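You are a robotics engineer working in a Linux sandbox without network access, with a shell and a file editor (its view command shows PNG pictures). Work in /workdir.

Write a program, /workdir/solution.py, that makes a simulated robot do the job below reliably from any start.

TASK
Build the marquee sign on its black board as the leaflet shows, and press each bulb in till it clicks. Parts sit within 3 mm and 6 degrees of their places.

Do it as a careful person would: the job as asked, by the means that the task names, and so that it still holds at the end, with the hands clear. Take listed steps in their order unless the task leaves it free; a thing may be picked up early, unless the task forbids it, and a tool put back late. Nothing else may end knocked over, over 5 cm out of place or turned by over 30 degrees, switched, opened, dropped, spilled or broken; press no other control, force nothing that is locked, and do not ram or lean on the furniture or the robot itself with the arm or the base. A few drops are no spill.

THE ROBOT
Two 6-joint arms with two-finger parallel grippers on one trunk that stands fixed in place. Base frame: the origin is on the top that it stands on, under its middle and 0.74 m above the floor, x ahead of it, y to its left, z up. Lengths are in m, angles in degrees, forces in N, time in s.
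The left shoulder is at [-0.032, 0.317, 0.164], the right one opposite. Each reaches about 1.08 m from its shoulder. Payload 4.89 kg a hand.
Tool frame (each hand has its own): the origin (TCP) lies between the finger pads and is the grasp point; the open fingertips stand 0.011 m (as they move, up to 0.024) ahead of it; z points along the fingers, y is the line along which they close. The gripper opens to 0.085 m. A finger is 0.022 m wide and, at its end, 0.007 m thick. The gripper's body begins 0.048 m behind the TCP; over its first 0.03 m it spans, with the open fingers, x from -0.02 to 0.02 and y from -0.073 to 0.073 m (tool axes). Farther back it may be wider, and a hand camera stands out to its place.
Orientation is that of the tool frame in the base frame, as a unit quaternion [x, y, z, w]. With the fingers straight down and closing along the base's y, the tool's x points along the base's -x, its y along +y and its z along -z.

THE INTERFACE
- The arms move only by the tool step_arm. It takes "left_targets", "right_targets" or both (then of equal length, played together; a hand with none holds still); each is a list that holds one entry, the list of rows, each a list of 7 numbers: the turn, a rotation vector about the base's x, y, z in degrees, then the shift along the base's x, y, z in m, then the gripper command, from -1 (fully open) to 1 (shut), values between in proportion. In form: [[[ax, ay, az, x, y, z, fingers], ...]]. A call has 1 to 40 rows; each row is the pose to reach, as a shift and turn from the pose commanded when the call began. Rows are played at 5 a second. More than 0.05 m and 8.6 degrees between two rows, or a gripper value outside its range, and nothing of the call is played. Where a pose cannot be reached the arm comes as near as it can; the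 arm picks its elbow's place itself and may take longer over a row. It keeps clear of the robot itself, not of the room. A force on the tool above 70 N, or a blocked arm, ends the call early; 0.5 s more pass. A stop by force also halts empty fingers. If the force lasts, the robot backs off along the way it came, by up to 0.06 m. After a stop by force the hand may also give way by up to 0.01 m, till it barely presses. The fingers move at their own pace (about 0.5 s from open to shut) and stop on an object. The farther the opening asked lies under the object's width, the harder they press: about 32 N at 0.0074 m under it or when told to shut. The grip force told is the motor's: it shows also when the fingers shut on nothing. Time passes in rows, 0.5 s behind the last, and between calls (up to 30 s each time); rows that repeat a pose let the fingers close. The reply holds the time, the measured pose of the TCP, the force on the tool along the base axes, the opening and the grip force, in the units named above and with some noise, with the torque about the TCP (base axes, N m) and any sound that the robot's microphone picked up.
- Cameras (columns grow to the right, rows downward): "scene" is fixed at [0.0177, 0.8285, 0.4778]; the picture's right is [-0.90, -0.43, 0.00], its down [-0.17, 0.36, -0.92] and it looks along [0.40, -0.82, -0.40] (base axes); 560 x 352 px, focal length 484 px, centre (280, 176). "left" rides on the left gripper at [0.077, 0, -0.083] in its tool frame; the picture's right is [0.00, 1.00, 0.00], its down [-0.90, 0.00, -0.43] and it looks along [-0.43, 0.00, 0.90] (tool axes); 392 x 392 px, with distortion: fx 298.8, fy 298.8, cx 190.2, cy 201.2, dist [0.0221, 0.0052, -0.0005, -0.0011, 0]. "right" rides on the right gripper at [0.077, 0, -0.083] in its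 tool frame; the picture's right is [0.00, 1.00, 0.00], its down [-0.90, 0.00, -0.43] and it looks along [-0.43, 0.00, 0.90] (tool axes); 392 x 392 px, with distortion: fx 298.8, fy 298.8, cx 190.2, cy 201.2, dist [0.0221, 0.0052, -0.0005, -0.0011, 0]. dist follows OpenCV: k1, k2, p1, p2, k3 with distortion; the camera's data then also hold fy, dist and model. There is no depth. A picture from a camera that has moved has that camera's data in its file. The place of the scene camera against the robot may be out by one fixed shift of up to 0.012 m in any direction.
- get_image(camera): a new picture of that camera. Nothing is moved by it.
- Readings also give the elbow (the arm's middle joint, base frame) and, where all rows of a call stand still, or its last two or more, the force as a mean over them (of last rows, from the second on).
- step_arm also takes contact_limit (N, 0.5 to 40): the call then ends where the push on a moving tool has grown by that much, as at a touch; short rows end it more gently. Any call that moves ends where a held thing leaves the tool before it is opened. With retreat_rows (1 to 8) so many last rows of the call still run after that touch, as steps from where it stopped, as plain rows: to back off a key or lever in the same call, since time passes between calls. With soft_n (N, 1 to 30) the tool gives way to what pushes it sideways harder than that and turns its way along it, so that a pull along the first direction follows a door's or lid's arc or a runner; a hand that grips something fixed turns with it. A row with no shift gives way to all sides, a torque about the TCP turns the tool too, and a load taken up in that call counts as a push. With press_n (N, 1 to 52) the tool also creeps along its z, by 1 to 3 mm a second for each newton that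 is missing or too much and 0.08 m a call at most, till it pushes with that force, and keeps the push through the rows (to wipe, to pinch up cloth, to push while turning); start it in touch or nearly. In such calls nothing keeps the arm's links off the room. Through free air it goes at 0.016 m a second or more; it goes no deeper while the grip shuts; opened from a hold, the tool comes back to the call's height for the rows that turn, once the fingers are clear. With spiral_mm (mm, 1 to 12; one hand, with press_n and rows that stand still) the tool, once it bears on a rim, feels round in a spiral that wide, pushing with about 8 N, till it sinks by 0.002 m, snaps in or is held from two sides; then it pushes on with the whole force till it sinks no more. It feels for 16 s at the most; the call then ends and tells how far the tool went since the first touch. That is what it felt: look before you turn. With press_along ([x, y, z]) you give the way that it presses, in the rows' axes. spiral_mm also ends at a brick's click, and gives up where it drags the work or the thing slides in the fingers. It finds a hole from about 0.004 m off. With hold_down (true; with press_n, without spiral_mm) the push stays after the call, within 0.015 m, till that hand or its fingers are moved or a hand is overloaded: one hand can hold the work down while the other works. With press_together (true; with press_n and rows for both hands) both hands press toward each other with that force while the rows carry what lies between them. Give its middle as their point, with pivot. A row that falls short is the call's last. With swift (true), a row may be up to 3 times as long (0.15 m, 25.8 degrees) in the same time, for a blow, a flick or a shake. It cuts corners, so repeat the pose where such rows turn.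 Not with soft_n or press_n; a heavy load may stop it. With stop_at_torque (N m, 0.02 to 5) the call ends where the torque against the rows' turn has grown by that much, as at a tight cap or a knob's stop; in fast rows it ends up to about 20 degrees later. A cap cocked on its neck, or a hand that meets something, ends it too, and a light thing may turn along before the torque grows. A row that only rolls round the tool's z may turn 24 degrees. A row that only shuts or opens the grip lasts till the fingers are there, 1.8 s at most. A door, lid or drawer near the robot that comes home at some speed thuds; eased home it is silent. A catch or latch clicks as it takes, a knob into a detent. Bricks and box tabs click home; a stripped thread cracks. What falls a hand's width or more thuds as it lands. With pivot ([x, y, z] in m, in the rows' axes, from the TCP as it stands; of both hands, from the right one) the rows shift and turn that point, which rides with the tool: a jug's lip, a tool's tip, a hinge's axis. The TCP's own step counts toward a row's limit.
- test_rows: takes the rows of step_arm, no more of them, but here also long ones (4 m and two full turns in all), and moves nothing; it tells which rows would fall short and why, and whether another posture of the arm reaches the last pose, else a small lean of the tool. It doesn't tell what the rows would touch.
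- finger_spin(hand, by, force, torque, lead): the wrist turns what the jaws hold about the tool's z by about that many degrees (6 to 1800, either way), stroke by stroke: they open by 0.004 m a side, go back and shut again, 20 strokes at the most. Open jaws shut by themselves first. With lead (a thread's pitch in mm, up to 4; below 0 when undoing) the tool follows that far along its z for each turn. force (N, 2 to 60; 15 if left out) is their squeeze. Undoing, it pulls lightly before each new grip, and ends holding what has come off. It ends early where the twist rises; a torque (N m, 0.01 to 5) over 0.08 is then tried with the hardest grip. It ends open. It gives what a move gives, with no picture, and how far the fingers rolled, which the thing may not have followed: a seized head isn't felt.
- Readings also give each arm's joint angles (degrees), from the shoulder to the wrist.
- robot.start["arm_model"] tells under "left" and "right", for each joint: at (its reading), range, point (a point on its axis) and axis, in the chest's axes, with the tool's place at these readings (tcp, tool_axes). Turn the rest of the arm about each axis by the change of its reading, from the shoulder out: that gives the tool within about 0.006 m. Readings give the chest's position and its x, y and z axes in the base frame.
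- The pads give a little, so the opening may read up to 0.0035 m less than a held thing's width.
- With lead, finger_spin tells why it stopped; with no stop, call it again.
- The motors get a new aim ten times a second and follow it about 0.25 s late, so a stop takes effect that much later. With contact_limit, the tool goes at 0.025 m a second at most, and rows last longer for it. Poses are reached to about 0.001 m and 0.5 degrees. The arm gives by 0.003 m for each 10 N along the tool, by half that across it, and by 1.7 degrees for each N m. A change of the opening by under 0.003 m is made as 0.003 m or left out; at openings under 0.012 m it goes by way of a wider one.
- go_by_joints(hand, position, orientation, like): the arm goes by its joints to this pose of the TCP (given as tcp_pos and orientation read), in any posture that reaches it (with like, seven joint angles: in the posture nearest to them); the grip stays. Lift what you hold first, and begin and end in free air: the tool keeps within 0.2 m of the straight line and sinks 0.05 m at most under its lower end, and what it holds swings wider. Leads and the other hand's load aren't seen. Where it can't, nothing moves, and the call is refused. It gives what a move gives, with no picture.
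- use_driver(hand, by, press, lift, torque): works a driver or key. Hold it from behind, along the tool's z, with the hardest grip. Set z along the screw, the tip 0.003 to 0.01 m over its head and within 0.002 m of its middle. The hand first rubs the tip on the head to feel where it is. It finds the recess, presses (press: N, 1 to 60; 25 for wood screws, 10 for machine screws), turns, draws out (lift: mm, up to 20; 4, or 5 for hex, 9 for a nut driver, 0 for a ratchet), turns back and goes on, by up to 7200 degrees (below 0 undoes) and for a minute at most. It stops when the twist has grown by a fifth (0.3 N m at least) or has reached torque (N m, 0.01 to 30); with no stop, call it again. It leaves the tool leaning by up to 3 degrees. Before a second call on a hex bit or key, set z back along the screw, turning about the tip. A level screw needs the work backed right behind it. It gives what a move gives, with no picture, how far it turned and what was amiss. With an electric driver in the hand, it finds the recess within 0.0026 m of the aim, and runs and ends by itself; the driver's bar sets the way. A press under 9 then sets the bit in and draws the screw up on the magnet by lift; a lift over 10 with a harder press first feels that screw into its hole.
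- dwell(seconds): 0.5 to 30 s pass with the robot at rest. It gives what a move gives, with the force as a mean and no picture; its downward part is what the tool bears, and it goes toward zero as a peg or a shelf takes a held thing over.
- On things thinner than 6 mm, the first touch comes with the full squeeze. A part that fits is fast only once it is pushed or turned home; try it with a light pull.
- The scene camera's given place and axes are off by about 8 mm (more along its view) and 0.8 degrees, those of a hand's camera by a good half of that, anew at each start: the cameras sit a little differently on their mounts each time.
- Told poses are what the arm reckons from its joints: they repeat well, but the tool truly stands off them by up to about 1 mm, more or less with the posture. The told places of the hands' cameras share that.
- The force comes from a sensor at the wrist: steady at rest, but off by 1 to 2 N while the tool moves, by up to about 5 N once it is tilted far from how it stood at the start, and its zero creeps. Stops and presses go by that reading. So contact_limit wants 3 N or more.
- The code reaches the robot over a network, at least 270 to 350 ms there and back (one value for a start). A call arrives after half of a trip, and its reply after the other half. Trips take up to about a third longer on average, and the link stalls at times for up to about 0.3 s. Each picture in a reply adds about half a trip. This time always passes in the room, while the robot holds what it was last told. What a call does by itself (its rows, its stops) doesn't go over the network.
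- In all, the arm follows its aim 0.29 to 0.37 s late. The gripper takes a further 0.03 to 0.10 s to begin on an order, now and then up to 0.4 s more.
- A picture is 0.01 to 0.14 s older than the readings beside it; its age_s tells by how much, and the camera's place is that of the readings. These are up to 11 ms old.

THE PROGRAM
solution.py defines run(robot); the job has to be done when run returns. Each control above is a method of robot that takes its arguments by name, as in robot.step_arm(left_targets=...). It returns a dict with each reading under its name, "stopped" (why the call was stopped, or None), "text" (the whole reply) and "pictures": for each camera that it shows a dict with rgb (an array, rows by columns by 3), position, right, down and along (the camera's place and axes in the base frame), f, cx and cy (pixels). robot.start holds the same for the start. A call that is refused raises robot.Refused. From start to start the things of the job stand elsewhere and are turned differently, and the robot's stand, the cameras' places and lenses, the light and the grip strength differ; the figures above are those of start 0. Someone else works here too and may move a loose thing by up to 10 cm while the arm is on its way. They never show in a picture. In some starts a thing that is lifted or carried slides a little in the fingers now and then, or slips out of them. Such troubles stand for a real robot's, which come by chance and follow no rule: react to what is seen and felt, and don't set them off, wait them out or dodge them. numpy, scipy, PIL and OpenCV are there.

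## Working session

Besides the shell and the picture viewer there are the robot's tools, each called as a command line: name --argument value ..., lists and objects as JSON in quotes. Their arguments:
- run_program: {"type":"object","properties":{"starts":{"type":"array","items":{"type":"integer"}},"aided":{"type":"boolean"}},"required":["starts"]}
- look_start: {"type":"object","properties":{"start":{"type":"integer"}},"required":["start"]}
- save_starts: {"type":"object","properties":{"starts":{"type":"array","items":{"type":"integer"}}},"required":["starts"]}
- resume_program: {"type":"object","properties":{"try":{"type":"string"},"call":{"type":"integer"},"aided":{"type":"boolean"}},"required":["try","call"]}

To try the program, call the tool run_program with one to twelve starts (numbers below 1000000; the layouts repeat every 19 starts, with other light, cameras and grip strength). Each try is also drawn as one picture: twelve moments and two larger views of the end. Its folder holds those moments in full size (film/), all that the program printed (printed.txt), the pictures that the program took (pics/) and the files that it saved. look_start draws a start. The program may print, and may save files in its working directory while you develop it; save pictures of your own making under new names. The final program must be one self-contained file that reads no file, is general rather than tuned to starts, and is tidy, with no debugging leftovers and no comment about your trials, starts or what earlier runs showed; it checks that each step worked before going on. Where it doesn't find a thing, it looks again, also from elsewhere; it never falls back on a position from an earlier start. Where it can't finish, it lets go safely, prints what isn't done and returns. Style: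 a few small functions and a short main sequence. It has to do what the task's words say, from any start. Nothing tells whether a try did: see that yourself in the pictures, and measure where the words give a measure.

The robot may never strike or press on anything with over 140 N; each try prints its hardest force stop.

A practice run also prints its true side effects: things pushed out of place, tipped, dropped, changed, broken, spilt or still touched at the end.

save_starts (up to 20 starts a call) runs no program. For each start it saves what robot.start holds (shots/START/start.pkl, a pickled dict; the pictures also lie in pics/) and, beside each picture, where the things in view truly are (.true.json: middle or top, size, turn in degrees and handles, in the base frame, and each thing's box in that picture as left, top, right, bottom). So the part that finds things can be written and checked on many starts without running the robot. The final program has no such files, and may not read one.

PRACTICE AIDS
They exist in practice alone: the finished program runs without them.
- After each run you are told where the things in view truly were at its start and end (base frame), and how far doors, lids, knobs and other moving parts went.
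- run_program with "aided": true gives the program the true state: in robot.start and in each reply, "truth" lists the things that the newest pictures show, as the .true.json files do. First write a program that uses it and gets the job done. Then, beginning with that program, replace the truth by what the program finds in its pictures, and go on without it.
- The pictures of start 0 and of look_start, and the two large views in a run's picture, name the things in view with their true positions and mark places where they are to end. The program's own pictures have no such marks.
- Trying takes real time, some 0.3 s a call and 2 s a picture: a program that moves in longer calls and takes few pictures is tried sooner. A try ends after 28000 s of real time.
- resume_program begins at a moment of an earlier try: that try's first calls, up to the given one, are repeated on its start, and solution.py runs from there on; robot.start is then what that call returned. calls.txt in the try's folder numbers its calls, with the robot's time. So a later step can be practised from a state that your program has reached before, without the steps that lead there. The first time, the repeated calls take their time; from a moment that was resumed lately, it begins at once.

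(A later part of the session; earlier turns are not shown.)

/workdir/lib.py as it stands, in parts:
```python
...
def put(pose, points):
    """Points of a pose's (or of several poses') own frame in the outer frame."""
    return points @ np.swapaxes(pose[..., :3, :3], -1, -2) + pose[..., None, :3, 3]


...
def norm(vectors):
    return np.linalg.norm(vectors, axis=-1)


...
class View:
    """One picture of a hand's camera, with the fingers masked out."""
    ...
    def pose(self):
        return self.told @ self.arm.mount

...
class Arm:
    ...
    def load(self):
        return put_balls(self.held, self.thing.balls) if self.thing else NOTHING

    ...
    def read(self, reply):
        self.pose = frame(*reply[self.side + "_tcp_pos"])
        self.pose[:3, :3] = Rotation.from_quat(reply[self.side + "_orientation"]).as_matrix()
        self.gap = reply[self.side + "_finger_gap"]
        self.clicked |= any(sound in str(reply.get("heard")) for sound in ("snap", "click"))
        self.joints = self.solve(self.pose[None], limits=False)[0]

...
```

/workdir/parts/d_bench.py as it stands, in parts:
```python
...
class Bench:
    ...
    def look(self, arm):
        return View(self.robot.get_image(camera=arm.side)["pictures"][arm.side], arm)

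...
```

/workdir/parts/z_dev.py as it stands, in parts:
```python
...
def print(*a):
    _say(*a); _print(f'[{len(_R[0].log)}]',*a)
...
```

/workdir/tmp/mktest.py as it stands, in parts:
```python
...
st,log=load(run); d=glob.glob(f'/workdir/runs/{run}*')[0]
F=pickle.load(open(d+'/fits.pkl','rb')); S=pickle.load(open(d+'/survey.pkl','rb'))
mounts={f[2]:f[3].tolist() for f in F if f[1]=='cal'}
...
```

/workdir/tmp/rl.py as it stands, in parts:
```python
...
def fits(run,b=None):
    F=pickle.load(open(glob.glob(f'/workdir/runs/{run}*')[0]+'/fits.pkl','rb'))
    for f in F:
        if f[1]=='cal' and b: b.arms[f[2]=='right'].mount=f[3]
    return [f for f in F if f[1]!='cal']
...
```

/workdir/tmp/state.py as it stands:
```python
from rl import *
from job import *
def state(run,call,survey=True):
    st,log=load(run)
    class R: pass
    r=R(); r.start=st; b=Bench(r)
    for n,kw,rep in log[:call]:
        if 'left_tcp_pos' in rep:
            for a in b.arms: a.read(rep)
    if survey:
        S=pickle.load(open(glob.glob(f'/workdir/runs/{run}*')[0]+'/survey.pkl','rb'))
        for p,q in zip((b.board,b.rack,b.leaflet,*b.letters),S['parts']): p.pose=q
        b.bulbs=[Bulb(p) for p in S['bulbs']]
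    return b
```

run_program --starts '[129,130,131,132,133,134,135,136,137,147]' --aided false

```text
start 129: the program ran to its end; ended at 920 s after 337 calls; force stops 0; side effects: none; picture: runs/023_start129/film.png
truly, at the start (base frame, m): marquee board middle [0.286, -0.023, 0.019], turned 17.0 degrees; marquee letter middle [0.317, 0.204, 0.021], turned -70.0 degrees; marquee letter middle [0.124, 0.231, 0.017], turned -56.0 degrees; marquee letter middle [0.304, 0.395, 0.021], turned 8.0 degrees; globe bulb middle [0.423, -0.202, 0.011], turned 173.0 degrees; globe bulb middle [0.249, -0.399, 0.027], turned -91.0 degrees; globe bulb middle [0.487, -0.255, 0.011], turned -12.0 degrees; globe bulb middle [0.307, -0.4, 0.027], turned -91.0 degrees; globe bulb middle [0.486, -0.207, 0.011], turned -39.0 degrees; globe bulb middle [0.372, -0.23, 0.011], turned 94.0 degrees; globe bulb middle [0.365, -0.401, 0.027], turned -91.0 degrees; globe bulb middle [0.425, -0.286, 0.027], turned -91.0 degrees; globe bulb middle [0.424, -0.344, 0.027], turned -91.0 degrees; globe bulb middle [0.423, -0.402, 0.027], turned -91.0 degrees; marquee leaflet middle [0.613, -0.12, 0.133], turned -89.0 degrees; marquee fittings board middle [0.336, -0.343, 0.009], turned -91.0 degrees
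truly, at the end (base frame, m): marquee board middle [0.286, -0.023, 0.019], turned 17.0 degrees; marquee letter middle [0.181, -0.056, 0.026], turned 17.0 degrees; marquee letter middle [0.286, -0.023, 0.026], turned 18.0 degrees; marquee letter middle [0.391, 0.01, 0.026], turned 17.0 degrees; globe bulb middle [0.3, -0.069, 0.046], turned 90.0 degrees; globe bulb middle [0.318, -0.013, 0.046], turned -178.0 degrees; globe bulb middle [0.135, -0.021, 0.046], turned 117.0 degrees; globe bulb middle [0.405, -0.037, 0.047], turned 135.0 degrees; globe bulb middle [0.376, 0.056, 0.046], turned 138.0 degrees; globe bulb middle [0.359, 0.0, 0.046], turned 120.0 degrees; globe bulb middle [0.423, 0.02, 0.046], turned -178.0 degrees; marquee fittings board middle [0.336, -0.343, 0.009], turned -91.0 degrees; marquee parts board middle [0.308, 0.31, 0.006], turned -94.0 degrees; marquee leaflet middle [0.613, -0.12, 0.133], turned -89.0 degrees
[335] The sign is built.
cpu 78 calls 337 pics 86

start 130: the program ran to its end; ended at 1049 s after 375 calls; force stops 0; side effects: none; picture: runs/023_start130/film.png
truly, at the start (base frame, m): marquee board middle [0.35, -0.03, 0.019], turned -90.0 degrees; marquee letter middle [0.396, 0.254, 0.021], turned 173.0 degrees; marquee letter middle [0.219, 0.286, 0.021], turned -66.0 degrees; marquee letter middle [0.463, 0.421, 0.018], turned 64.0 degrees; globe bulb middle [0.209, -0.291, 0.011], turned 141.0 degrees; globe bulb middle [0.227, -0.226, 0.011], turned -132.0 degrees; globe bulb middle [0.264, -0.392, 0.027], turned -90.0 degrees; globe bulb middle [0.322, -0.276, 0.027], turned -90.0 degrees; globe bulb middle [0.476, -0.216, 0.011], turned -114.0 degrees; globe bulb middle [0.322, -0.392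, 0.027], turned -90.0 degrees; globe bulb middle [0.525, -0.304, 0.011], turned 163.0 degrees; globe bulb middle [0.531, -0.372, 0.011], turned 174.0 degrees; globe bulb middle [0.44, -0.465, 0.011], turned 127.0 degrees; globe bulb middle [0.438, -0.276, 0.027], turned -90.0 degrees; globe bulb middle [0.438, -0.334, 0.027], turned -90.0 degrees; globe bulb middle [0.438, -0.392, 0.027], turned -90.0 degrees
truly, at the end (base frame, m): marquee board middle [0.35, -0.03, 0.019], turned -90.0 degrees; marquee letter middle [0.35, 0.08, 0.026], turned -90.0 degrees; marquee letter middle [0.35, -0.03, 0.026], turned 90.0 degrees; marquee letter middle [0.35, -0.14, 0.026], turned 90.0 degrees; globe bulb middle [0.35, -0.173, 0.046], turned 165.0 degrees; globe bulb middle [0.399, -0.14, 0.046], turned 152.0 degrees; globe bulb middle [0.397, 0.114, 0.046], turned -1.0 degrees; globe bulb middle [0.35, 0.004, 0.047], turned -68.0 degrees; globe bulb middle [0.302, -0.03, 0.046], turned -101.0 degrees; globe bulb middle [0.377, 0.047, 0.046], turned -67.0 degrees; globe bulb middle [0.302, -0.14, 0.046], turned -165.0 degrees; globe bulb middle [0.35, -0.106, 0.046], turned -166.0 degrees; globe bulb middle [0.35, -0.063, 0.046], turned 139.0 degrees; globe bulb middle [0.399, -0.03, 0.046], turned -83.0 degrees; globe bulb middle [0.323, 0.047, 0.046], turned -38.0 degrees; globe bulb middle [0.303, 0.114, 0.046], turned 14.0 degrees
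[373] The sign is built.
cpu 104 calls 375 pics 90

start 131: the program ran to its end; ended at 991 s after 364 calls; force stops 0; side effects: none; picture: runs/023_start131/film.png
truly, at the start (base frame, m): marquee board middle [0.277, 0.061, 0.019], turned -175.0 degrees; marquee letter middle [0.383, 0.265, 0.018], turned -6.0 degrees; marquee letter middle [0.238, 0.384, 0.021], turned -28.0 degrees; marquee letter middle [0.432, 0.441, 0.021], turned 9.0 degrees; globe bulb middle [0.223, -0.128, 0.011], turned 76.0 degrees; globe bulb middle [0.278, -0.114, 0.011], turned -178.0 degrees; globe bulb middle [0.264, -0.292, 0.027], turned -90.0 degrees; globe bulb middle [0.322, -0.176, 0.027], turned -90.0 degrees; globe bulb middle [0.322, -0.234, 0.027], turned -90.0 degrees; globe bulb middle [0.39, -0.375, 0.011], turned 83.0 degrees; globe bulb middle [0.338, -0.114, 0.011], turned -169.0 degrees; globe bulb middle [0.191, -0.096, 0.011], turned 151.0 degrees; globe bulb middle [0.494, -0.33, 0.011], turned 141.0 degrees; globe bulb middle [0.431, -0.101, 0.011], turned 2.0 degrees; globe bulb middle [0.506, -0.176, 0.011], turned -28.0 degrees; globe bulb middle [0.335, -0.375, 0.011], turned -131.0 degrees
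truly, at the end (base frame, m): marquee board middle [0.277, 0.062, 0.019], turned -175.0 degrees; marquee letter middle [0.387, 0.07, 0.026], turned -176.0 degrees; marquee letter middle [0.277, 0.062, 0.026], turned -176.0 degrees; marquee letter middle [0.167, 0.053, 0.026], turned -176.0 degrees; globe bulb middle [0.164, 0.101, 0.046], turned -177.0 degrees; globe bulb middle [0.201, 0.056, 0.046], turned 125.0 degrees; globe bulb middle [0.424, 0.026, 0.046], turned -42.0 degrees; globe bulb middle [0.416, 0.12, 0.046], turned -51.0 degrees; globe bulb middle [0.355, 0.041, 0.046], turned -60.0 degrees; globe bulb middle [0.273, 0.11, 0.046], turned -160.0 degrees; globe bulb middle [0.244, 0.059, 0.046], turned -175.0 degrees; globe bulb middle [0.281, 0.013, 0.046], turned -176.0 degrees; globe bulb middle [0.171, 0.005, 0.046], turned -162.0 degrees; globe bulb middle [0.351, 0.095, 0.046], turned 124.0 degrees; globe bulb middle [0.134, 0.05, 0.046], turned -38.0 degrees; globe bulb middle [0.31, 0.064, 0.046], turned -24.0 degrees
[361] The sign is built.
cpu 85 calls 364 pics 91

start 132: the program ran to its end; ended at 1062 s after 393 calls; force stops 0; side effects: none; picture: runs/023_start132/film.png
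truly, at the start (base frame, m): marquee board middle [0.318, -0.007, 0.019], turned 87.0 degrees; marquee letter middle [0.364, 0.252, 0.021], turned -94.0 degrees; marquee letter middle [0.21, 0.263, 0.021], turned -94.0 degrees; marquee letter middle [0.311, 0.429, 0.021], turned 27.0 degrees; globe bulb middle [0.225, -0.225, 0.011], turned 67.0 degrees; globe bulb middle [0.162, -0.2, 0.011], turned 118.0 degrees; globe bulb middle [0.383, -0.225, 0.011], turned 165.0 degrees; globe bulb middle [0.155, -0.24, 0.011], turned 111.0 degrees; globe bulb middle [0.458, -0.261, 0.011], turned -94.0 degrees; globe bulb middle [0.296, -0.228, 0.011], turned 131.0 degrees; globe bulb middle [0.387, -0.454, 0.011], turned 133.0 degrees; globe bulb middle [0.479, -0.328, 0.011], turned -54.0 degrees; globe bulb middle [0.388, -0.334, 0.027], turned -90.0 degrees; globe bulb middle [0.388, -0.392, 0.027], turned -90.0 degrees; marquee leaflet middle [0.564, -0.016, 0.133], turned -89.0 degrees; marquee fittings board middle [0.301, -0.334, 0.009], turned -90.0 degrees
truly, at the end (base frame, m): marquee board middle [0.318, -0.007, 0.019], turned 87.0 degrees; marquee letter middle [0.312, -0.116, 0.026], turned 87.0 degrees; marquee letter middle [0.318, -0.006, 0.026], turned -93.0 degrees; marquee letter middle [0.324, 0.103, 0.026], turned 87.0 degrees; globe bulb middle [0.326, 0.137, 0.046], turned 177.0 degrees; globe bulb middle [0.276, 0.106, 0.046], turned -169.0 degrees; globe bulb middle [0.341, -0.085, 0.046], turned -47.0 degrees; globe bulb middle [0.373, 0.1, 0.046], turned -165.0 degrees; globe bulb middle [0.27, -0.004, 0.046], turned -90.0 degrees; globe bulb middle [0.263, -0.147, 0.046], turned -94.0 degrees; globe bulb middle [0.316, -0.04, 0.046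], turned 103.0 degrees; globe bulb middle [0.32, 0.027, 0.046], turned -167.0 degrees; globe bulb middle [0.323, 0.07, 0.046], turned 18.0 degrees; globe bulb middle [0.367, -0.01, 0.046], turned 147.0 degrees; globe bulb middle [0.357, -0.153, 0.046], turned -84.0 degrees; globe bulb middle [0.287, -0.082, 0.046], turned -21.0 degrees
[391] The sign is built.
cpu 102 calls 393 pics 95

start 133: the program ran to its end; ended at 781 s after 289 calls; force stops 0; side effects: none; picture: runs/023_start133/film.png
truly, at the start (base frame, m): marquee board middle [0.279, -0.029, 0.019], turned -123.0 degrees; marquee letter middle [0.429, 0.253, 0.021], turned -92.0 degrees; marquee letter middle [0.2, 0.309, 0.019], turned -15.0 degrees; marquee letter middle [0.505, 0.388, 0.021], turned 72.0 degrees; globe bulb middle [0.245, -0.274, 0.027], turned -89.0 degrees; globe bulb middle [0.246, -0.332, 0.027], turned -89.0 degrees; globe bulb middle [0.247, -0.39, 0.027], turned -89.0 degrees; globe bulb middle [0.303, -0.273, 0.027], turned -89.0 degrees; globe bulb middle [0.304, -0.331, 0.027], turned -89.0 degrees; globe bulb middle [0.304, -0.389, 0.027], turned -89.0 degrees; globe bulb middle [0.361, -0.273, 0.027], turned -89.0 degrees; globe bulb middle [0.362, -0.331, 0.027], turned -89.0 degrees; globe bulb middle [0.362, -0.389, 0.027], turned -89.0 degrees; globe bulb middle [0.419, -0.272, 0.027], turned -89.0 degrees; globe bulb middle [0.487, -0.249, 0.011], turned -167.0 degrees; globe bulb middle [0.42, -0.388, 0.027], turned -89.0 degrees
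truly, at the end (base frame, m): marquee board middle [0.279, -0.029, 0.019], turned -123.0 degrees; marquee letter middle [0.339, 0.063, 0.026], turned -123.0 degrees; marquee letter middle [0.279, -0.028, 0.026], turned -123.0 degrees; marquee letter middle [0.22, -0.122, 0.026], turned 57.0 degrees; globe bulb middle [0.318, 0.117, 0.046], turned -34.0 degrees; globe bulb middle [0.32, -0.055, 0.046], turned -42.0 degrees; globe bulb middle [0.298, 0.05, 0.046], turned 6.0 degrees; globe bulb middle [0.238, -0.093, 0.046], turned -87.0 degrees; globe bulb middle [0.179, -0.095, 0.046], turned -72.0 degrees; globe bulb middle [0.397, 0.066, 0.046], turned -12.0 degrees; globe bulb middle [0.239, -0.003, 0.046], turned -23.0 degrees; globe bulb middle [0.343, 0.021, 0.046], turned -35.0 degrees; globe bulb middle [0.297, -0.001, 0.046], turned 3.0 degrees; globe bulb middle [0.261, -0.148, 0.046], turned -69.0 degrees; globe bulb middle [0.202, -0.15, 0.046], turned -153.0 degrees; globe bulb middle [0.261, -0.057, 0.046], turned -4.0 degrees
[286] The sign is built.
cpu 49 calls 289 pics 77

start 134: the program ran to its end; ended at 1050 s after 394 calls; force stops 0; side effects: none; picture: runs/023_start134/film.png
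truly, at the start (base frame, m): marquee board middle [0.233, -0.022, 0.019], turned -101.0 degrees; marquee letter middle [0.434, 0.153, 0.017], turned 179.0 degrees; marquee letter middle [0.221, 0.281, 0.021], turned -159.0 degrees; marquee letter middle [0.482, 0.423, 0.018], turned 61.0 degrees; globe bulb middle [0.559, -0.279, 0.011], turned 154.0 degrees; globe bulb middle [0.222, -0.277, 0.011], turned -10.0 degrees; globe bulb middle [0.264, -0.392, 0.027], turned -90.0 degrees; globe bulb middle [0.448, -0.215, 0.011], turned -169.0 degrees; globe bulb middle [0.506, -0.35, 0.011], turned 157.0 degrees; globe bulb middle [0.322, -0.392, 0.027], turned -90.0 degrees; globe bulb middle [0.38, -0.276, 0.027], turned -90.0 degrees; globe bulb middle [0.38, -0.334, 0.027], turned -90.0 degrees; globe bulb middle [0.38, -0.392, 0.027], turned -90.0 degrees; globe bulb middle [0.438, -0.276, 0.027], turned -90.0 degrees; globe bulb middle [0.321, -0.276, 0.027], turned 26.0 degrees; globe bulb middle [0.48, -0.419, 0.011], turned 168.0 degrees
truly, at the end (base frame, m): marquee board middle [0.233, -0.022, 0.019], turned -101.0 degrees; marquee letter middle [0.255, 0.086, 0.026], turned -101.0 degrees; marquee letter middle [0.233, -0.022, 0.026], turned 79.0 degrees; marquee letter middle [0.212, -0.13, 0.026], turned -101.0 degrees; globe bulb middle [0.206, -0.162, 0.046], turned 18.0 degrees; globe bulb middle [0.307, 0.11, 0.046], turned -20.0 degrees; globe bulb middle [0.227, -0.055, 0.046], turned 139.0 degrees; globe bulb middle [0.26, -0.139, 0.046], turned -55.0 degrees; globe bulb middle [0.275, 0.048, 0.046], turned 9.0 degrees; globe bulb middle [0.281, -0.031, 0.046], turned -78.0 degrees; globe bulb middle [0.24, 0.011, 0.046], turned -92.0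 degrees; globe bulb middle [0.215, 0.128, 0.046], turned -14.0 degrees; globe bulb middle [0.222, 0.059, 0.047], turned 44.0 degrees; marquee fittings board middle [0.35, -0.334, 0.009], turned -90.0 degrees; marquee parts board middle [0.35, 0.303, 0.006], turned -90.0 degrees
[68] Trouble: the green letter is no longer where it was.
[164] Trouble: the bulb did not click.
[319] Trouble: the bulb did not click.
[392] The sign is built.
cpu 86 calls 394 pics 103

start 135: the program ran to its end; ended at 1186 s after 455 calls; force stops 0; side effects: none; picture: runs/023_start135/film.png
truly, at the start (base frame, m): marquee board middle [0.281, 0.115, 0.019], turned -7.0 degrees; marquee letter middle [0.407, 0.354, 0.021], turned 94.0 degrees; marquee letter middle [0.247, 0.451, 0.021], turned 13.0 degrees; marquee letter middle [0.451, 0.514, 0.021], turned -156.0 degrees; globe bulb middle [0.22, -0.106, 0.011], turned -32.0 degrees; globe bulb middle [0.332, -0.045, 0.011], turned 96.0 degrees; globe bulb middle [0.264, -0.242, 0.027], turned -90.0 degrees; globe bulb middle [0.472, -0.073, 0.011], turned -119.0 degrees; globe bulb middle [0.291, -0.079, 0.011], turned -130.0 degrees; globe bulb middle [0.322, -0.242, 0.027], turned -90.0 degrees; globe bulb middle [0.22, -0.062, 0.011], turned 178.0 degrees; globe bulb middle [0.407, -0.05, 0.011], turned -137.0 degrees; globe bulb middle [0.38, -0.242, 0.027], turned -90.0 degrees; globe bulb middle [0.438, -0.126, 0.027], turned -90.0 degrees; globe bulb middle [0.482, -0.167, 0.011], turned 156.0 degrees; globe bulb middle [0.438, -0.242, 0.027], turned -90.0 degrees
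truly, at the end (base frame, m): marquee board middle [0.281, 0.115, 0.019], turned -7.0 degrees; marquee letter middle [0.281, 0.115, 0.026], turned -7.0 degrees; marquee letter middle [0.39, 0.102, 0.026], turned -7.0 degrees; globe bulb middle [0.385, 0.054, 0.046], turned 115.0 degrees; globe bulb middle [0.286, 0.163, 0.046], turned 97.0 degrees; globe bulb middle [0.314, 0.111, 0.046], turned -97.0 degrees; globe bulb middle [0.396, 0.15, 0.046], turned -80.0 degrees; globe bulb middle [0.275, 0.067, 0.046], turned -156.0 degrees; globe bulb middle [0.357, 0.106, 0.046], turned -50.0 degrees; globe bulb middle [0.424, 0.098, 0.046], turned -99.0 degrees; globe bulb middle [0.248, 0.119, 0.046], turned 2.0 degrees; marquee parts board middle [0.347, 0.462, 0.006], turned -89.0 degrees
[223] Trouble: the bulb is no longer where it was.
[395] Trouble: the stem did not find its post.
[453] The sign is built.
cpu 108 calls 455 pics 118

start 136: the program ran to its end; ended at 975 s after 357 calls; force stops 0; side effects: none; picture: runs/023_start136/film.png
truly, at the start (base frame, m): marquee board middle [0.391, -0.015, 0.019], turned -92.0 degrees; marquee letter middle [0.295, 0.276, 0.021], turned 112.0 degrees; marquee letter middle [0.127, 0.246, 0.016], turned -1.0 degrees; marquee letter middle [0.374, 0.412, 0.021], turned -90.0 degrees; globe bulb middle [0.492, -0.292, 0.011], turned -157.0 degrees; globe bulb middle [0.264, -0.392, 0.027], turned -90.0 degrees; globe bulb middle [0.322, -0.276, 0.027], turned -90.0 degrees; globe bulb middle [0.489, -0.229, 0.011], turned -85.0 degrees; globe bulb middle [0.322, -0.392, 0.027], turned -90.0 degrees; globe bulb middle [0.288, -0.461, 0.011], turned 88.0 degrees; globe bulb middle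 [0.423, -0.22, 0.011], turned 46.0 degrees; globe bulb middle [0.438, -0.334, 0.027], turned -90.0 degrees; globe bulb middle [0.438, -0.392, 0.027], turned -90.0 degrees; marquee leaflet middle [0.614, 0.01, 0.133], turned -90.0 degrees; marquee fittings board middle [0.351, -0.334, 0.009], turned -90.0 degrees; marquee parts board middle [0.299, 0.309, 0.006], turned -87.0 degrees
truly, at the end (base frame, m): marquee board middle [0.391, -0.015, 0.019], turned -92.0 degrees; marquee letter middle [0.395, 0.095, 0.026], turned -92.0 degrees; marquee letter middle [0.391, -0.014, 0.026], turned -92.0 degrees; marquee letter middle [0.387, -0.125, 0.026], turned -92.0 degrees; globe bulb middle [0.339, -0.123, 0.046], turned -166.0 degrees; globe bulb middle [0.389, -0.091, 0.046], turned 133.0 degrees; globe bulb middle [0.443, 0.127, 0.046], turned -8.0 degrees; globe bulb middle [0.349, 0.13, 0.046], turned -33.0 degrees; globe bulb middle [0.39, -0.048, 0.046], turned -153.0 degrees; globe bulb middle [0.367, 0.063, 0.046], turned -67.0 degrees; globe bulb middle [0.44, -0.016, 0.046], turned 56.0 degrees; globe bulb middle [0.436, -0.126, 0.046], turned 88.0 degrees; globe bulb middle [0.343, -0.013, 0.046], turned 179.0 degrees; globe bulb middle [0.386, -0.158, 0.046], turned 102.0 degrees; globe bulb middle [0.421, 0.061, 0.046], turned -21.0 degrees; globe bulb middle [0.392, 0.019, 0.046], turned -44.0 degrees
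[319] Trouble: the fingers did not get hold of the bulb.
[355] The sign is built.
cpu 92 calls 357 pics 92

start 137: the program ran to its end; ended at 1017 s after 370 calls; force stops 0; side effects: none; picture: runs/023_start137/film.png
truly, at the start (base frame, m): marquee board middle [0.269, -0.063, 0.019], turned 175.0 degrees; marquee letter middle [0.387, 0.208, 0.021], turned 147.0 degrees; marquee letter middle [0.203, 0.244, 0.021], turned 74.0 degrees; marquee letter middle [0.295, 0.37, 0.021], turned -85.0 degrees; globe bulb middle [0.264, -0.276, 0.027], turned -90.0 degrees; globe bulb middle [0.264, -0.334, 0.027], turned -90.0 degrees; globe bulb middle [0.34, -0.477, 0.011], turned -150.0 degrees; globe bulb middle [0.221, -0.223, 0.011], turned -58.0 degrees; globe bulb middle [0.419, -0.221, 0.011], turned 58.0 degrees; globe bulb middle [0.322, -0.392, 0.027], turned -90.0 degrees; globe bulb middle [0.38, -0.276, 0.027], turned -90.0 degrees; globe bulb middle [0.38, -0.334, 0.027], turned -90.0 degrees; globe bulb middle [0.38, -0.392, 0.027], turned -90.0 degrees; globe bulb middle [0.302, -0.214, 0.011], turned 58.0 degrees; globe bulb middle [0.481, -0.382, 0.011], turned 163.0 degrees; globe bulb middle [0.435, -0.438, 0.011], turned -68.0 degrees
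truly, at the end (base frame, m): marquee board middle [0.269, -0.063, 0.019], turned 175.0 degrees; marquee letter middle [0.379, -0.072, 0.026], turned 175.0 degrees; marquee letter middle [0.269, -0.063, 0.026], turned 175.0 degrees; marquee letter middle [0.159, -0.053, 0.026], turned 175.0 degrees; globe bulb middle [0.348, -0.042, 0.046], turned -67.0 degrees; globe bulb middle [0.408, -0.121, 0.046], turned -59.0 degrees; globe bulb middle [0.273, -0.014, 0.046], turned -80.0 degrees; globe bulb middle [0.236, -0.06, 0.046], turned 51.0 degrees; globe bulb middle [0.193, -0.056, 0.046], turned 114.0 degrees; globe bulb middle [0.343, -0.096, 0.046], turned -29.0 degrees; globe bulb middle [0.265, -0.111, 0.046], turned -39.0 degrees; globe bulb middle [0.303, -0.065, 0.046], turned -36.0 degrees; globe bulb middle [0.416, -0.028, 0.046], turned -22.0 degrees; globe bulb middle [0.155, -0.101, 0.046], turned 102.0 degrees; globe bulb middle [0.126, -0.05, 0.046], turned -65.0 degrees; globe bulb middle [0.164, -0.005, 0.046], turned 7.0 degrees
[367] The sign is built.
cpu 111 calls 370 pics 90

start 147: the program ran to its end; ended at 1015 s after 366 calls; force stops 0; side effects: none; picture: runs/023_start147/film.png
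truly, at the start (base frame, m): marquee board middle [0.25, -0.045, 0.019], turned -8.0 degrees; marquee letter middle [0.379, 0.19, 0.021], turned -95.0 degrees; marquee letter middle [0.142, 0.236, 0.018], turned -86.0 degrees; marquee letter middle [0.355, 0.337, 0.021], turned -134.0 degrees; globe bulb middle [0.489, -0.327, 0.011], turned -9.0 degrees; globe bulb middle [0.264, -0.334, 0.027], turned -90.0 degrees; globe bulb middle [0.26, -0.443, 0.011], turned -106.0 degrees; globe bulb middle [0.321, -0.232, 0.011], turned -99.0 degrees; globe bulb middle [0.322, -0.334, 0.027], turned -90.0 degrees; globe bulb middle [0.322, -0.392, 0.027], turned -90.0 degrees; globe bulb middle [0.214, -0.213, 0.011], turned 155.0 degrees; globe bulb middle [0.38, -0.334, 0.027], turned -90.0 degrees; globe bulb middle [0.38, -0.392, 0.027], turned -90.0 degrees; globe bulb middle [0.438, -0.334, 0.027], turned -90.0 degrees; globe bulb middle [0.438, -0.392, 0.027], turned -90.0 degrees; marquee fittings board middle [0.351, -0.334, 0.009], turned -90.0 degrees
truly, at the end (base frame, m): marquee board middle [0.251, -0.045, 0.019], turned -8.0 degrees; marquee letter middle [0.142, -0.029, 0.026], turned -8.0 degrees; marquee letter middle [0.251, -0.045, 0.026], turned -8.0 degrees; marquee letter middle [0.36, -0.061, 0.026], turned 172.0 degrees; globe bulb middle [0.326, -0.056, 0.046], turned 61.0 degrees; globe bulb middle [0.115, 0.023, 0.046], turned 134.0 degrees; globe bulb middle [0.353, -0.109, 0.046], turned -69.0 degrees; globe bulb middle [0.393, -0.066, 0.047], turned -54.0 degrees; globe bulb middle [0.258, 0.003, 0.046], turned -76.0 degrees; globe bulb middle [0.171, -0.06, 0.046], turned -60.0 degrees; globe bulb middle [0.284, -0.05, 0.046],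 turned -158.0 degrees; globe bulb middle [0.243, -0.093, 0.046], turned -58.0 degrees; globe bulb middle [0.102, -0.07, 0.046], turned -21.0 degrees; globe bulb middle [0.366, -0.013, 0.046], turned 144.0 degrees; globe bulb middle [0.179, -0.007, 0.046], turned -60.0 degrees; globe bulb middle [0.217, -0.04, 0.046], turned -36.0 degrees
[362] The sign is built.
cpu 87 calls 366 pics 91
```

```bash
cd /workdir && for d in runs/021_* runs/023_*; do echo -n "$(basename $d):$(grep -c 'heard snap' $d/trace.txt)/$(grep -c 'heard [^Ns]' $d/trace.txt) "; done; echo; awk -F'[][]' '$2>=212 && $2<=232' runs/023_start135/trace.txt | cut -c1-150; echo ...; awk -F'[][]' '$2>=352 && $2<=420' runs/023_start135/trace.txt | grep -v "look_past board" | cut -c1-150;  echo; awk -F'[][]' '$2>=308 && $2<=332' runs/023_start136/trace.txt | cut -c1-150
```

```text
021_start119:12/0 021_start120:12/0 021_start121:12/0 021_start122:12/0 021_start123:12/0 021_start124:12/0 021_start125:12/0 021_start126:12/0 021_start127:12/0 021_start128:11/0 023_start129:12/0 023_start130:12/0 023_start131:12/0 023_start132:12/0 023_start133:12/0 023_start134:12/0 023_start135:12/0 023_start136:12/0 023_start137:12/0 023_start147:12/0 
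[212]    look_past bulb share 0.78 n 54 moved [ 0.5 -1.4 -1.5] [-0.   0.4  0. ]
[212]    look_past board share 0.78 n 191 moved [ 0.5 -0.7 -0.8] [ 0.1 -0.1 -0. ]
[214]    look_past bulb share 0.86 n 56 moved [-0.1 -0.6  0.3] [ 0.5 -0.9  0. ]
[214]    look_past board share 0.77 n 177 moved [-0.3 -0.4 -0.2] [0.  0.2 0.2]
[216]    press 12  from 10.3 to 3.7 lateral [ 0.1 -0.2] gap 0.0252 clicked False
[217]    stop:  | heard snap
[217]    press 19  from 3.7 to -0.7 lateral [0.5 0. ] gap 0.0252 clicked True
[217] let_go [0.2766 0.066  0.0542] [113.7  -0.5   0.2] gap 0.0252
[219] set_bulb 7
[221]    track rack share 0.92 n 73 moved [ 0.9 -1.4  0. ] [ 0.   0.  -0.1]
[221] take bulb right ease 0.0052 w 0.0250 sp 0.012 at [ 0.4653 -0.0693  0.0122] [151.  82.   0.] known 5
[223]    take bulb share 0.42 n 70 moved [-0.1 -0.  -2. ] [0.6 1.1 0.1]
[223] Trouble: the bulb is no longer where it was.
[223] recover 
[225]    track board share 0.96 n 382 moved [-0.3  0.6  0.1] [ 0.   0.  -0.1]
[227]    track rack share 0.98 n 202 moved [-1.1  1.2 -0. ] [0.  0.  0.1]
[227] set_bulb 7
[229]    track rack share 0.92 n 65 moved [ 1.1 -1.7  0. ] [0. 0. 0.]
[229] take bulb left ease 0.0050 w 0.0250 sp 0.012 at [ 0.4652 -0.0696  0.0122] [150.4  82.    0. ] known 5
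...
[353]    look_past bulb share 0.76 n 55 moved [-9.8 -3.8  4.8] [ 3.3 -6.9  0. ]
[355]    look_past bulb share 0.65 n 55 moved [ 1.2  0.2 -1.3] [-1.2 -0.6  0. ]
[357]    press 12  from 16.3 to 16.2 lateral [0.8 0.2] gap 0.0252 clicked False
[360]    look_past bulb share 0.64 n 56 moved [ 1.   0.6 -0.4] [ 0.3  0.  -0. ]
[362]    look_past bulb share 0.68 n 55 moved [ 0.   0.1 -0.1] [-1.2 -0.5 -0. ]
[364]    press 12  from 15.5 to 15.1 lateral [4.  1.2] gap 0.0252 clicked False
[367]    look_past bulb share 0.75 n 55 moved [ 1.   0.1 -0.6] [1.4 0.6 0. ]
[369]    look_past bulb share 0.60 n 55 moved [-1.2 -0.4  1.1] [-0.3 -0.1  0. ]
[371]    press 12  from 16.2 to 12.1 lateral [1.  0.8] gap 0.0252 clicked False
[374]    look_past bulb share 0.80 n 55 moved [ 0.4  0.2 -0. ] [-1.   2.7 -0. ]
[376]    look_past bulb share 0.61 n 56 moved [ 6.6  2.8 -3.9] [-2.   1.8 -0.2]
[378]    look_past bulb share 0.68 n 55 moved [-0.6 -0.1  0.1] [1.7 0.8 0. ]
[380]    press 12  from 12.2 to 12.0 lateral [-3.  -0.8] gap 0.0252 clicked False
[383]    look_past bulb share 0.81 n 56 moved [ 0.3 -0.3  0.1] [ 0.5  0.4 -0. ]
[385]    look_past bulb share 0.62 n 55 moved [ 0.1  0.7 -0.2] [-1.2 -0.4  0. ]
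[387]    press 12  from 8.7 to 7.2 lateral [5.8 2.8] gap 0.0252 clicked False
[390]    look_past bulb share 0.89 n 55 moved [ 0.3 -0.5 -0.2] [-0.7  5.8 -0. ]
[392]    look_past bulb share 0.82 n 55 moved [-0.8  0.1  0.7] [-0.6 -0.3 -0. ]
[394]    press 12  from 12.3 to 12.2 lateral [-5.3 -2.4] gap 0.0252 clicked False
[395] Trouble: the stem did not find its post.
[395] recover 
[396] lay_down right
[398] let_go [ 0.3501 -0.1557  0.0295] [-90.1  82.1  -0.1] gap 0.0252
[402]    track board share 0.96 n 290 moved [-0.  -0.4  0.1] [-0.   0.   0.1]
[404]    track rack share 0.99 n 202 moved [ 1.5 -0.3 -0.3] [-0.   0.   0.2]
[404] set_bulb 10
[406]    track rack share 0.99 n 152 moved [ 0.4  0.1 -0.3] [-0.  0.  0.]
[406] take bulb right ease 0.0047 w 0.0256 sp 0.012 at [ 0.3507 -0.1555  0.0301] [-89.3  82.    0. ] known 2
[408]    take bulb share 0.88 n 73 moved [ 0.   0.  -0.1] [-0.2  0.   0.2]
[413]    look_past bulb share 0.96 n 57 moved [ 1.2  0.3 -2.3] [0.7 0.2 0. ]
[415]    look_past bulb share 0.70 n 55 moved [-3.  -0.5  1.1] [-0.7 -0.3  0. ]
[417]    press 12  from 7.3 to 4.6 lateral [-0.6  0.6] gap 0.0252 clicked False
[418]    stop:  | heard snap
[418]    press 19  from 4.6 to 0.2 lateral [-0.2  0.3] gap 0.0252 clicked True
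[418] let_go [0.385  0.0544 0.0545] [23.8 -0.1  0.3] gap 0.0252
[420] set_bulb 11

[308]    press 12  from 8.7 to 3.7 lateral [ 0.1 -0. ] gap 0.0252 clicked False
[309]    stop:  | heard snap
[309]    press 19  from 3.7 to -0.4 lateral [ 0.3 -0.5] gap 0.0252 clicked True
[309] let_go [ 0.3398 -0.1233  0.0545] [103.4  -0.7   0. ] gap 0.0252
[311] set_bulb 11
[313]    track rack share 1.00 n 85 moved [ 0.2 -0.7 -0. ] [0. 0. 0.]
[313] take bulb left ease 0.0054 w 0.0390 sp 0.012 at [ 0.4287 -0.2261  0.012 ] [-43.4  82.    0. ] known 1
[315]    take bulb share 0.78 n 71 moved [ 0.2 -0.2 -0. ] [-0.  -0.1 -0.3]
[319] Trouble: the fingers did not get hold of the bulb.
[319] recover 
[321]    track board share 0.96 n 281 moved [-0.5 -0.1  0.3] [0. 0. 0.]
[323]    track rack share 1.00 n 196 moved [-0.8  0.9 -0.1] [0. 0. 0.]
[323] set_bulb 11
[325]    track rack share 1.00 n 86 moved [ 0.8 -0.8 -0. ] [0. 0. 0.]
[325] take bulb right ease 0.0051 w 0.0250 sp 0.012 at [ 0.426  -0.2232  0.012 ] [-108.5   82.     0. ] known 1
[331]    take bulb share 0.68 n 70 moved [-0.8 -0.6 -0.5] [-4.7  1.5 -0.8]
```

View /workdir/runs/023_start135/film.png

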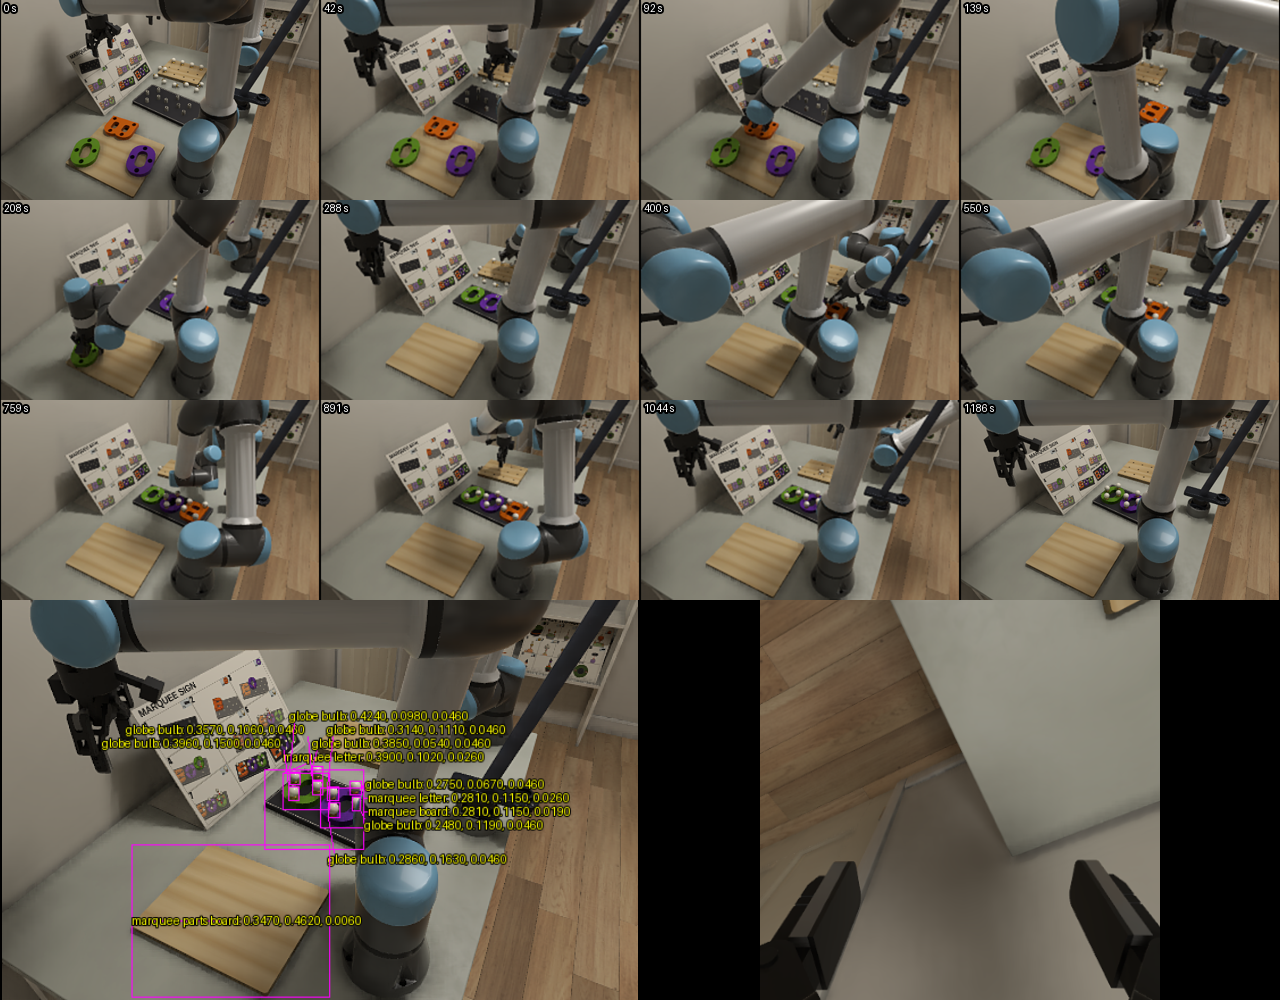

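```bash
cd /workdir/tmp && python3 see.py 023_start135:353 023_start135:355 023_start135:376 023_start135:392 023_start135:413 023_start135:415 023_start135:223 023_start135:214; awk -F'[][]' '$2>=340 && $2<=353' ../runs/023_start135/trace.txt | cut -c1-150;  grep "look_past bulb" ../runs/02[13]_*/trace.txt | python3 -c "
import sys,re,numpy as np
A=[]
for l in sys.stdin:
    m=re.findall(r'\[([^\]]*)\]',l); s=np.array(m[1].split(),float); t=np.array(m[2].split(),float); A.append((np.linalg.norm(s),np.linalg.norm(t)))
    if A[-1][0]>3.5 or A[-1][1]>7: print(l.strip()[8:])
A=np.array(A); print(len(A),np.percentile(A,[50,90,99],axis=0))"; grep -h "press 12  from" ../runs/02[13]_*/trace.txt | awk '{print $5, $7}' | python3 -c "
import sys,numpy as np
A=np.loadtxt(sys.stdin); print(len(A),(A[:,1]>7).sum(),np.percentile(A[:,0],[1,10,50,90,99]))"
```

```text
[340]    track rack share 0.99 n 189 moved [-0.5  0.3 -0.2] [-0.   0.1  0.1]
[340] take bulb right ease 0.0045 w 0.0256 sp 0.012 at [ 0.3505 -0.1554  0.0302] [-88.9  82.   -0. ] known 2
[346]    take bulb share 0.86 n 73 moved [ 1.7  0.2 -0.1] [-0.1  0.   0.3]
[351]    look_past bulb share 0.91 n 56 moved [ 0.5  0.  -1.9] [ 0.9  0.3 -0. ]
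[351]    look_past board share 0.77 n 145 moved [ 1.4  0.2 -0.8] [-0.1  0.  -0. ]
[353]    look_past bulb share 0.76 n 55 moved [-9.8 -3.8  4.8] [ 3.3 -6.9  0. ]
[353]    look_past board share 0.77 n 97 moved [-0.3  0.2 -0.2] [0. 0. 0.]
021_start122/trace.txt:[243]    look_past bulb share 0.79 n 56 moved [ 0.1 -5.7  2.8] [ 3.5  0.9 -0.3]
021_start122/trace.txt:[245]    look_past bulb share 0.75 n 58 moved [-0.5  5.7 -2.8] [0.7 0.3 0.1]
021_start124/trace.txt:[327]    look_past bulb share 0.97 n 47 moved [-0.3  0.1  0.4] [13.2  3.4  0. ]
021_start126/trace.txt:[257]    look_past bulb share 0.76 n 55 moved [-4.6 -2.2  2. ] [ 0.2 -1.5  0. ]
023_start130/trace.txt:[228]    look_past bulb share 0.75 n 48 moved [ 1.  -0.9 -0.4] [ 2.1 -7.3 -0. ]
023_start132/trace.txt:[170]    look_past bulb share 0.94 n 49 moved [1.4 1.5 0.7] [11.   2.3  0. ]
023_start134/trace.txt:[200]    look_past bulb share 0.83 n 55 moved [ 0.8 -4.  -1.7] [-0.4 -1.8  0. ]
023_start134/trace.txt:[207]    look_past bulb share 0.82 n 55 moved [-0.5  4.2  1.9] [-0.6  1.4 -0.1]
023_start134/trace.txt:[302]    look_past bulb share 0.75 n 57 moved [ 1.5 -3.7 -1.7] [-0.6  0.5  0. ]
023_start134/trace.txt:[307]    look_past bulb share 0.98 n 55 moved [-1.6  4.1  1.8] [-2.3 -1.1 -0. ]
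023_start134/trace.txt:[309]    look_past bulb share 0.82 n 56 moved [ 1.3 -3.8 -1.9] [1.5 1.2 0.2]
023_start135/trace.txt:[353]    look_past bulb share 0.76 n 55 moved [-9.8 -3.8  4.8] [ 3.3 -6.9  0. ]
023_start135/trace.txt:[376]    look_past bulb share 0.61 n 56 moved [ 6.6  2.8 -3.9] [-2.   1.8 -0.2]
525 [[0.72801099 0.4       ]
 [2.0089665  1.59992646]
 [4.72663222 6.23811451]]
255 16 [ 7.1    7.94   9.4   10.7   14.366]
```

View /workdir/tmp/v.png

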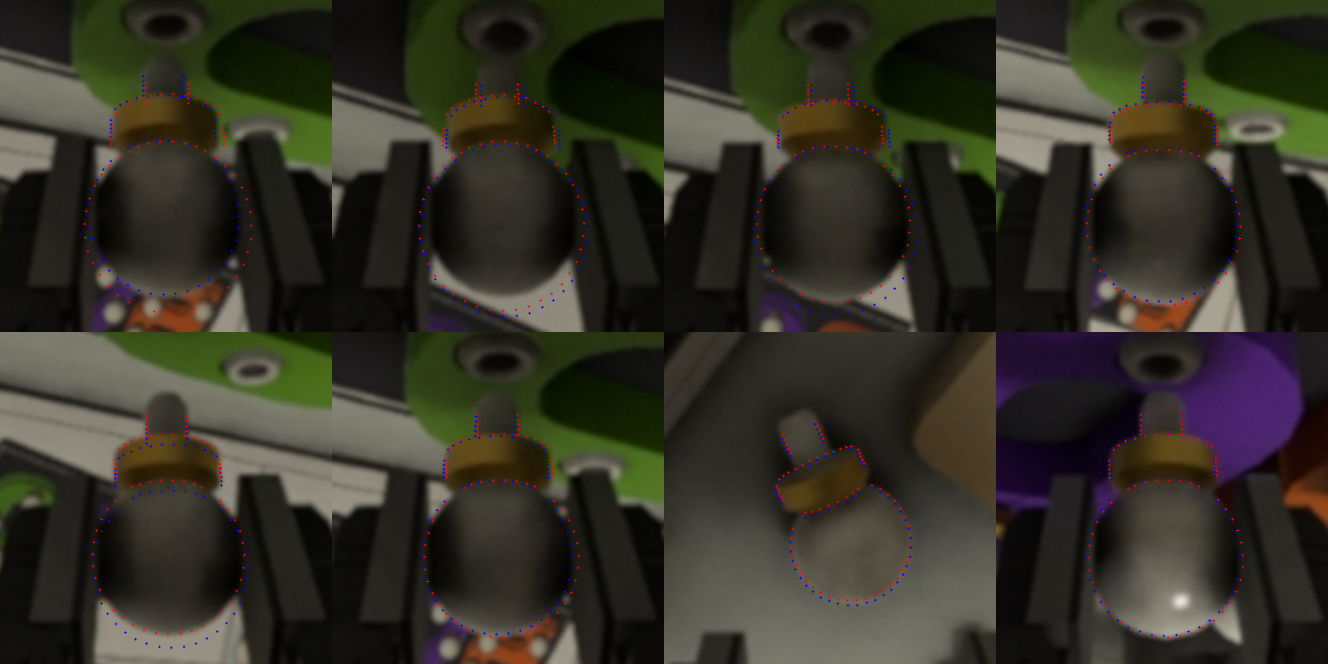

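```bash
cd /workdir/tmp && cat evhand.py; ls ../runs | tr '\n' ' '
```

```text
from state import *
import job, types
from multiprocessing import Pool
S=pickle.load(open('hand.pkl','rb'))
def mk(d):
    v=View.__new__(View); v.__dict__.update(d); v.rgb=v.rgb.astype(np.float32); v.clear=v.clear.astype(np.float32); v.arm=types.SimpleNamespace(mount=d['mount']); return v
class Held(Bulb):
    mode='brass'
    def edges(s,eye): return [(e,s.mode if c=='brass' else c) for e,c in Bulb.edges(s,eye)]
def one(k):
    run,call,d,start,got,share,tool=S[k]; v=mk(d); out=[]
    for mode in ('brass','any'):
        u=Held(start); u.upright=False; u.mode=mode
        # nominal start: stem in the hand's plane of symmetry
        ax=tool[:3,:3].T@start[:3,2]; st=start@offset([0,0,0,np.arcsin(ax[1])*np.sign(start[:3,1]@tool[:3,1]),0,0])
        near=fit(u,st,[v],u.slip,(16,10,6,3,2))
        far=[fit(u,st@offset([0,0,0,t,0,0]),[v],10*u.slip,(16,10,6,3,2)) for t in u.twists]
        roll=lambda m: np.degrees(np.arcsin((tool[:3,:3].T@m.pose[:3,2])[1]))
        out.append([(m.share*m.count,m.share,roll(m),*(inverse(tool)@m.pose@[0,0,-0.03,1])[:3]) for m in [near]+far])
    return out
if __name__=='__main__':
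    R=np.array(Pool(8).map(one,range(len(S)))); np.save('hand.npy',R)
    for m in (0,1):
        A=R[:,m]; best=A[np.arange(len(A)),1+A[:,1:,0].argmax(1)]; near=A[:,0]
        print('mode',m,'near share pct',np.percentile(near[:,1],[0,1,5,25,50]))
        for k in np.where((best[:,0]>near[:,0]+2)&(abs(best[:,2]-near[:,2])>2))[0]: print('  ',S[k][:2],near[k,:3].round(2),best[k,:3].round(2))
    d=(R[:,1,0,3:]-R[:,0,0,3:])*1e3; print('tip diff',d.mean(0),d.std(0),np.abs(d).max(0))
002_start3 003_start11 004_start11 005_start0 005_start5 006_start0 007_start0 008_start0 008_start11 009_start11 010_start11 011_start24 011_start29 012_start29 013_start24 013_start29 014_start100 014_start101 014_start102 014_start103 014_start104 014_start105 015_start0 015_start100 015_start101 015_start104 015_start105 015_start106 015_start107 015_start108 016_start101 016_start108 016_start109 016_start110 016_start111 016_start112 016_start113 017_start101 017_start114 017_start115 017_start116 017_start117 017_start118 018_start110 018_start112 018_start114 018_start115 019_start109 019_start112 019_start114 019_start115 019_start117 020_start114 021_start119 021_start120 021_start121 021_start122 021_start123 021_start124 021_start125 021_start126 021_start127 021_start128 022_start128 023_start129 023_start130 023_start131 023_start132 023_start133 023_start134 023_start135 023_start136 023_start137 023_start147 
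```

```bash
cd /workdir/tmp && cat > mkseq.py <<'E'
from state import *
import os
out=[]
for d in sorted(glob.glob('/workdir/runs/02[13]_*')+glob.glob('/workdir/runs/01[67]_*')):
    run=os.path.basename(d); st,log=load(run); F=pickle.load(open(d+'/fits.pkl','rb'))
    class R: pass
    r=R(); r.start=st; b=Bench(r)
    for f in F:
        if f[1]=='cal': b.arms[f[2]=='right'].mount=f[3]
    want={f[0]-1:f for f in F if f[1]=='look_past' and f[2]=='bulb'}; takes={f[0]-1 for f in F if f[1]=='take'}
    seq=None
    for i,(n,kw,rep) in enumerate(log):
        if n=='get_image':
            a=b.arms[kw['camera']=='right']
            if a.cast is None: View(rep['pictures'][a.side],a)
            if i in takes: seq=None
            if i in want:
                v=View(rep['pictures'][a.side],a); D=dict(v.__dict__); D.pop('arm'); D['mount']=a.mount; D['rgb']=D['rgb'].astype(np.float16); D['clear']=D['clear'].astype(np.uint8)
                if seq is None: seq=[]; out.append((run,seq))
                mid=put(want[i][4],np.array([[0,0,-0.0086]]))[0]
                T=[t for t in rep.get('truth') or [] if 'bulb' in t['name'] and norm(t['centre']-mid)<0.015]
                seq.append((i+1,D,want[i][3],want[i][4],a.pose.copy(),T[0]['centre'] if T else None))
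        elif 'left_tcp_pos' in rep:
            for a in b.arms: a.read(rep)
pickle.dump(out,open('seq.pkl','wb')); print(len(out),sum(len(s) for _,s in out),sum(x[5] is not None for _,s in out for x in s))
E
python3 mkseq.py; ls -la seq.pkl; free -g | head -2
```

```text
397 876 351
-rw-r--r-- 1 agent agent 943128031 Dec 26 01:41 seq.pkl
               total        used        free      shared  buff/cache   available
Mem:               3           0           1           0           1           3
```

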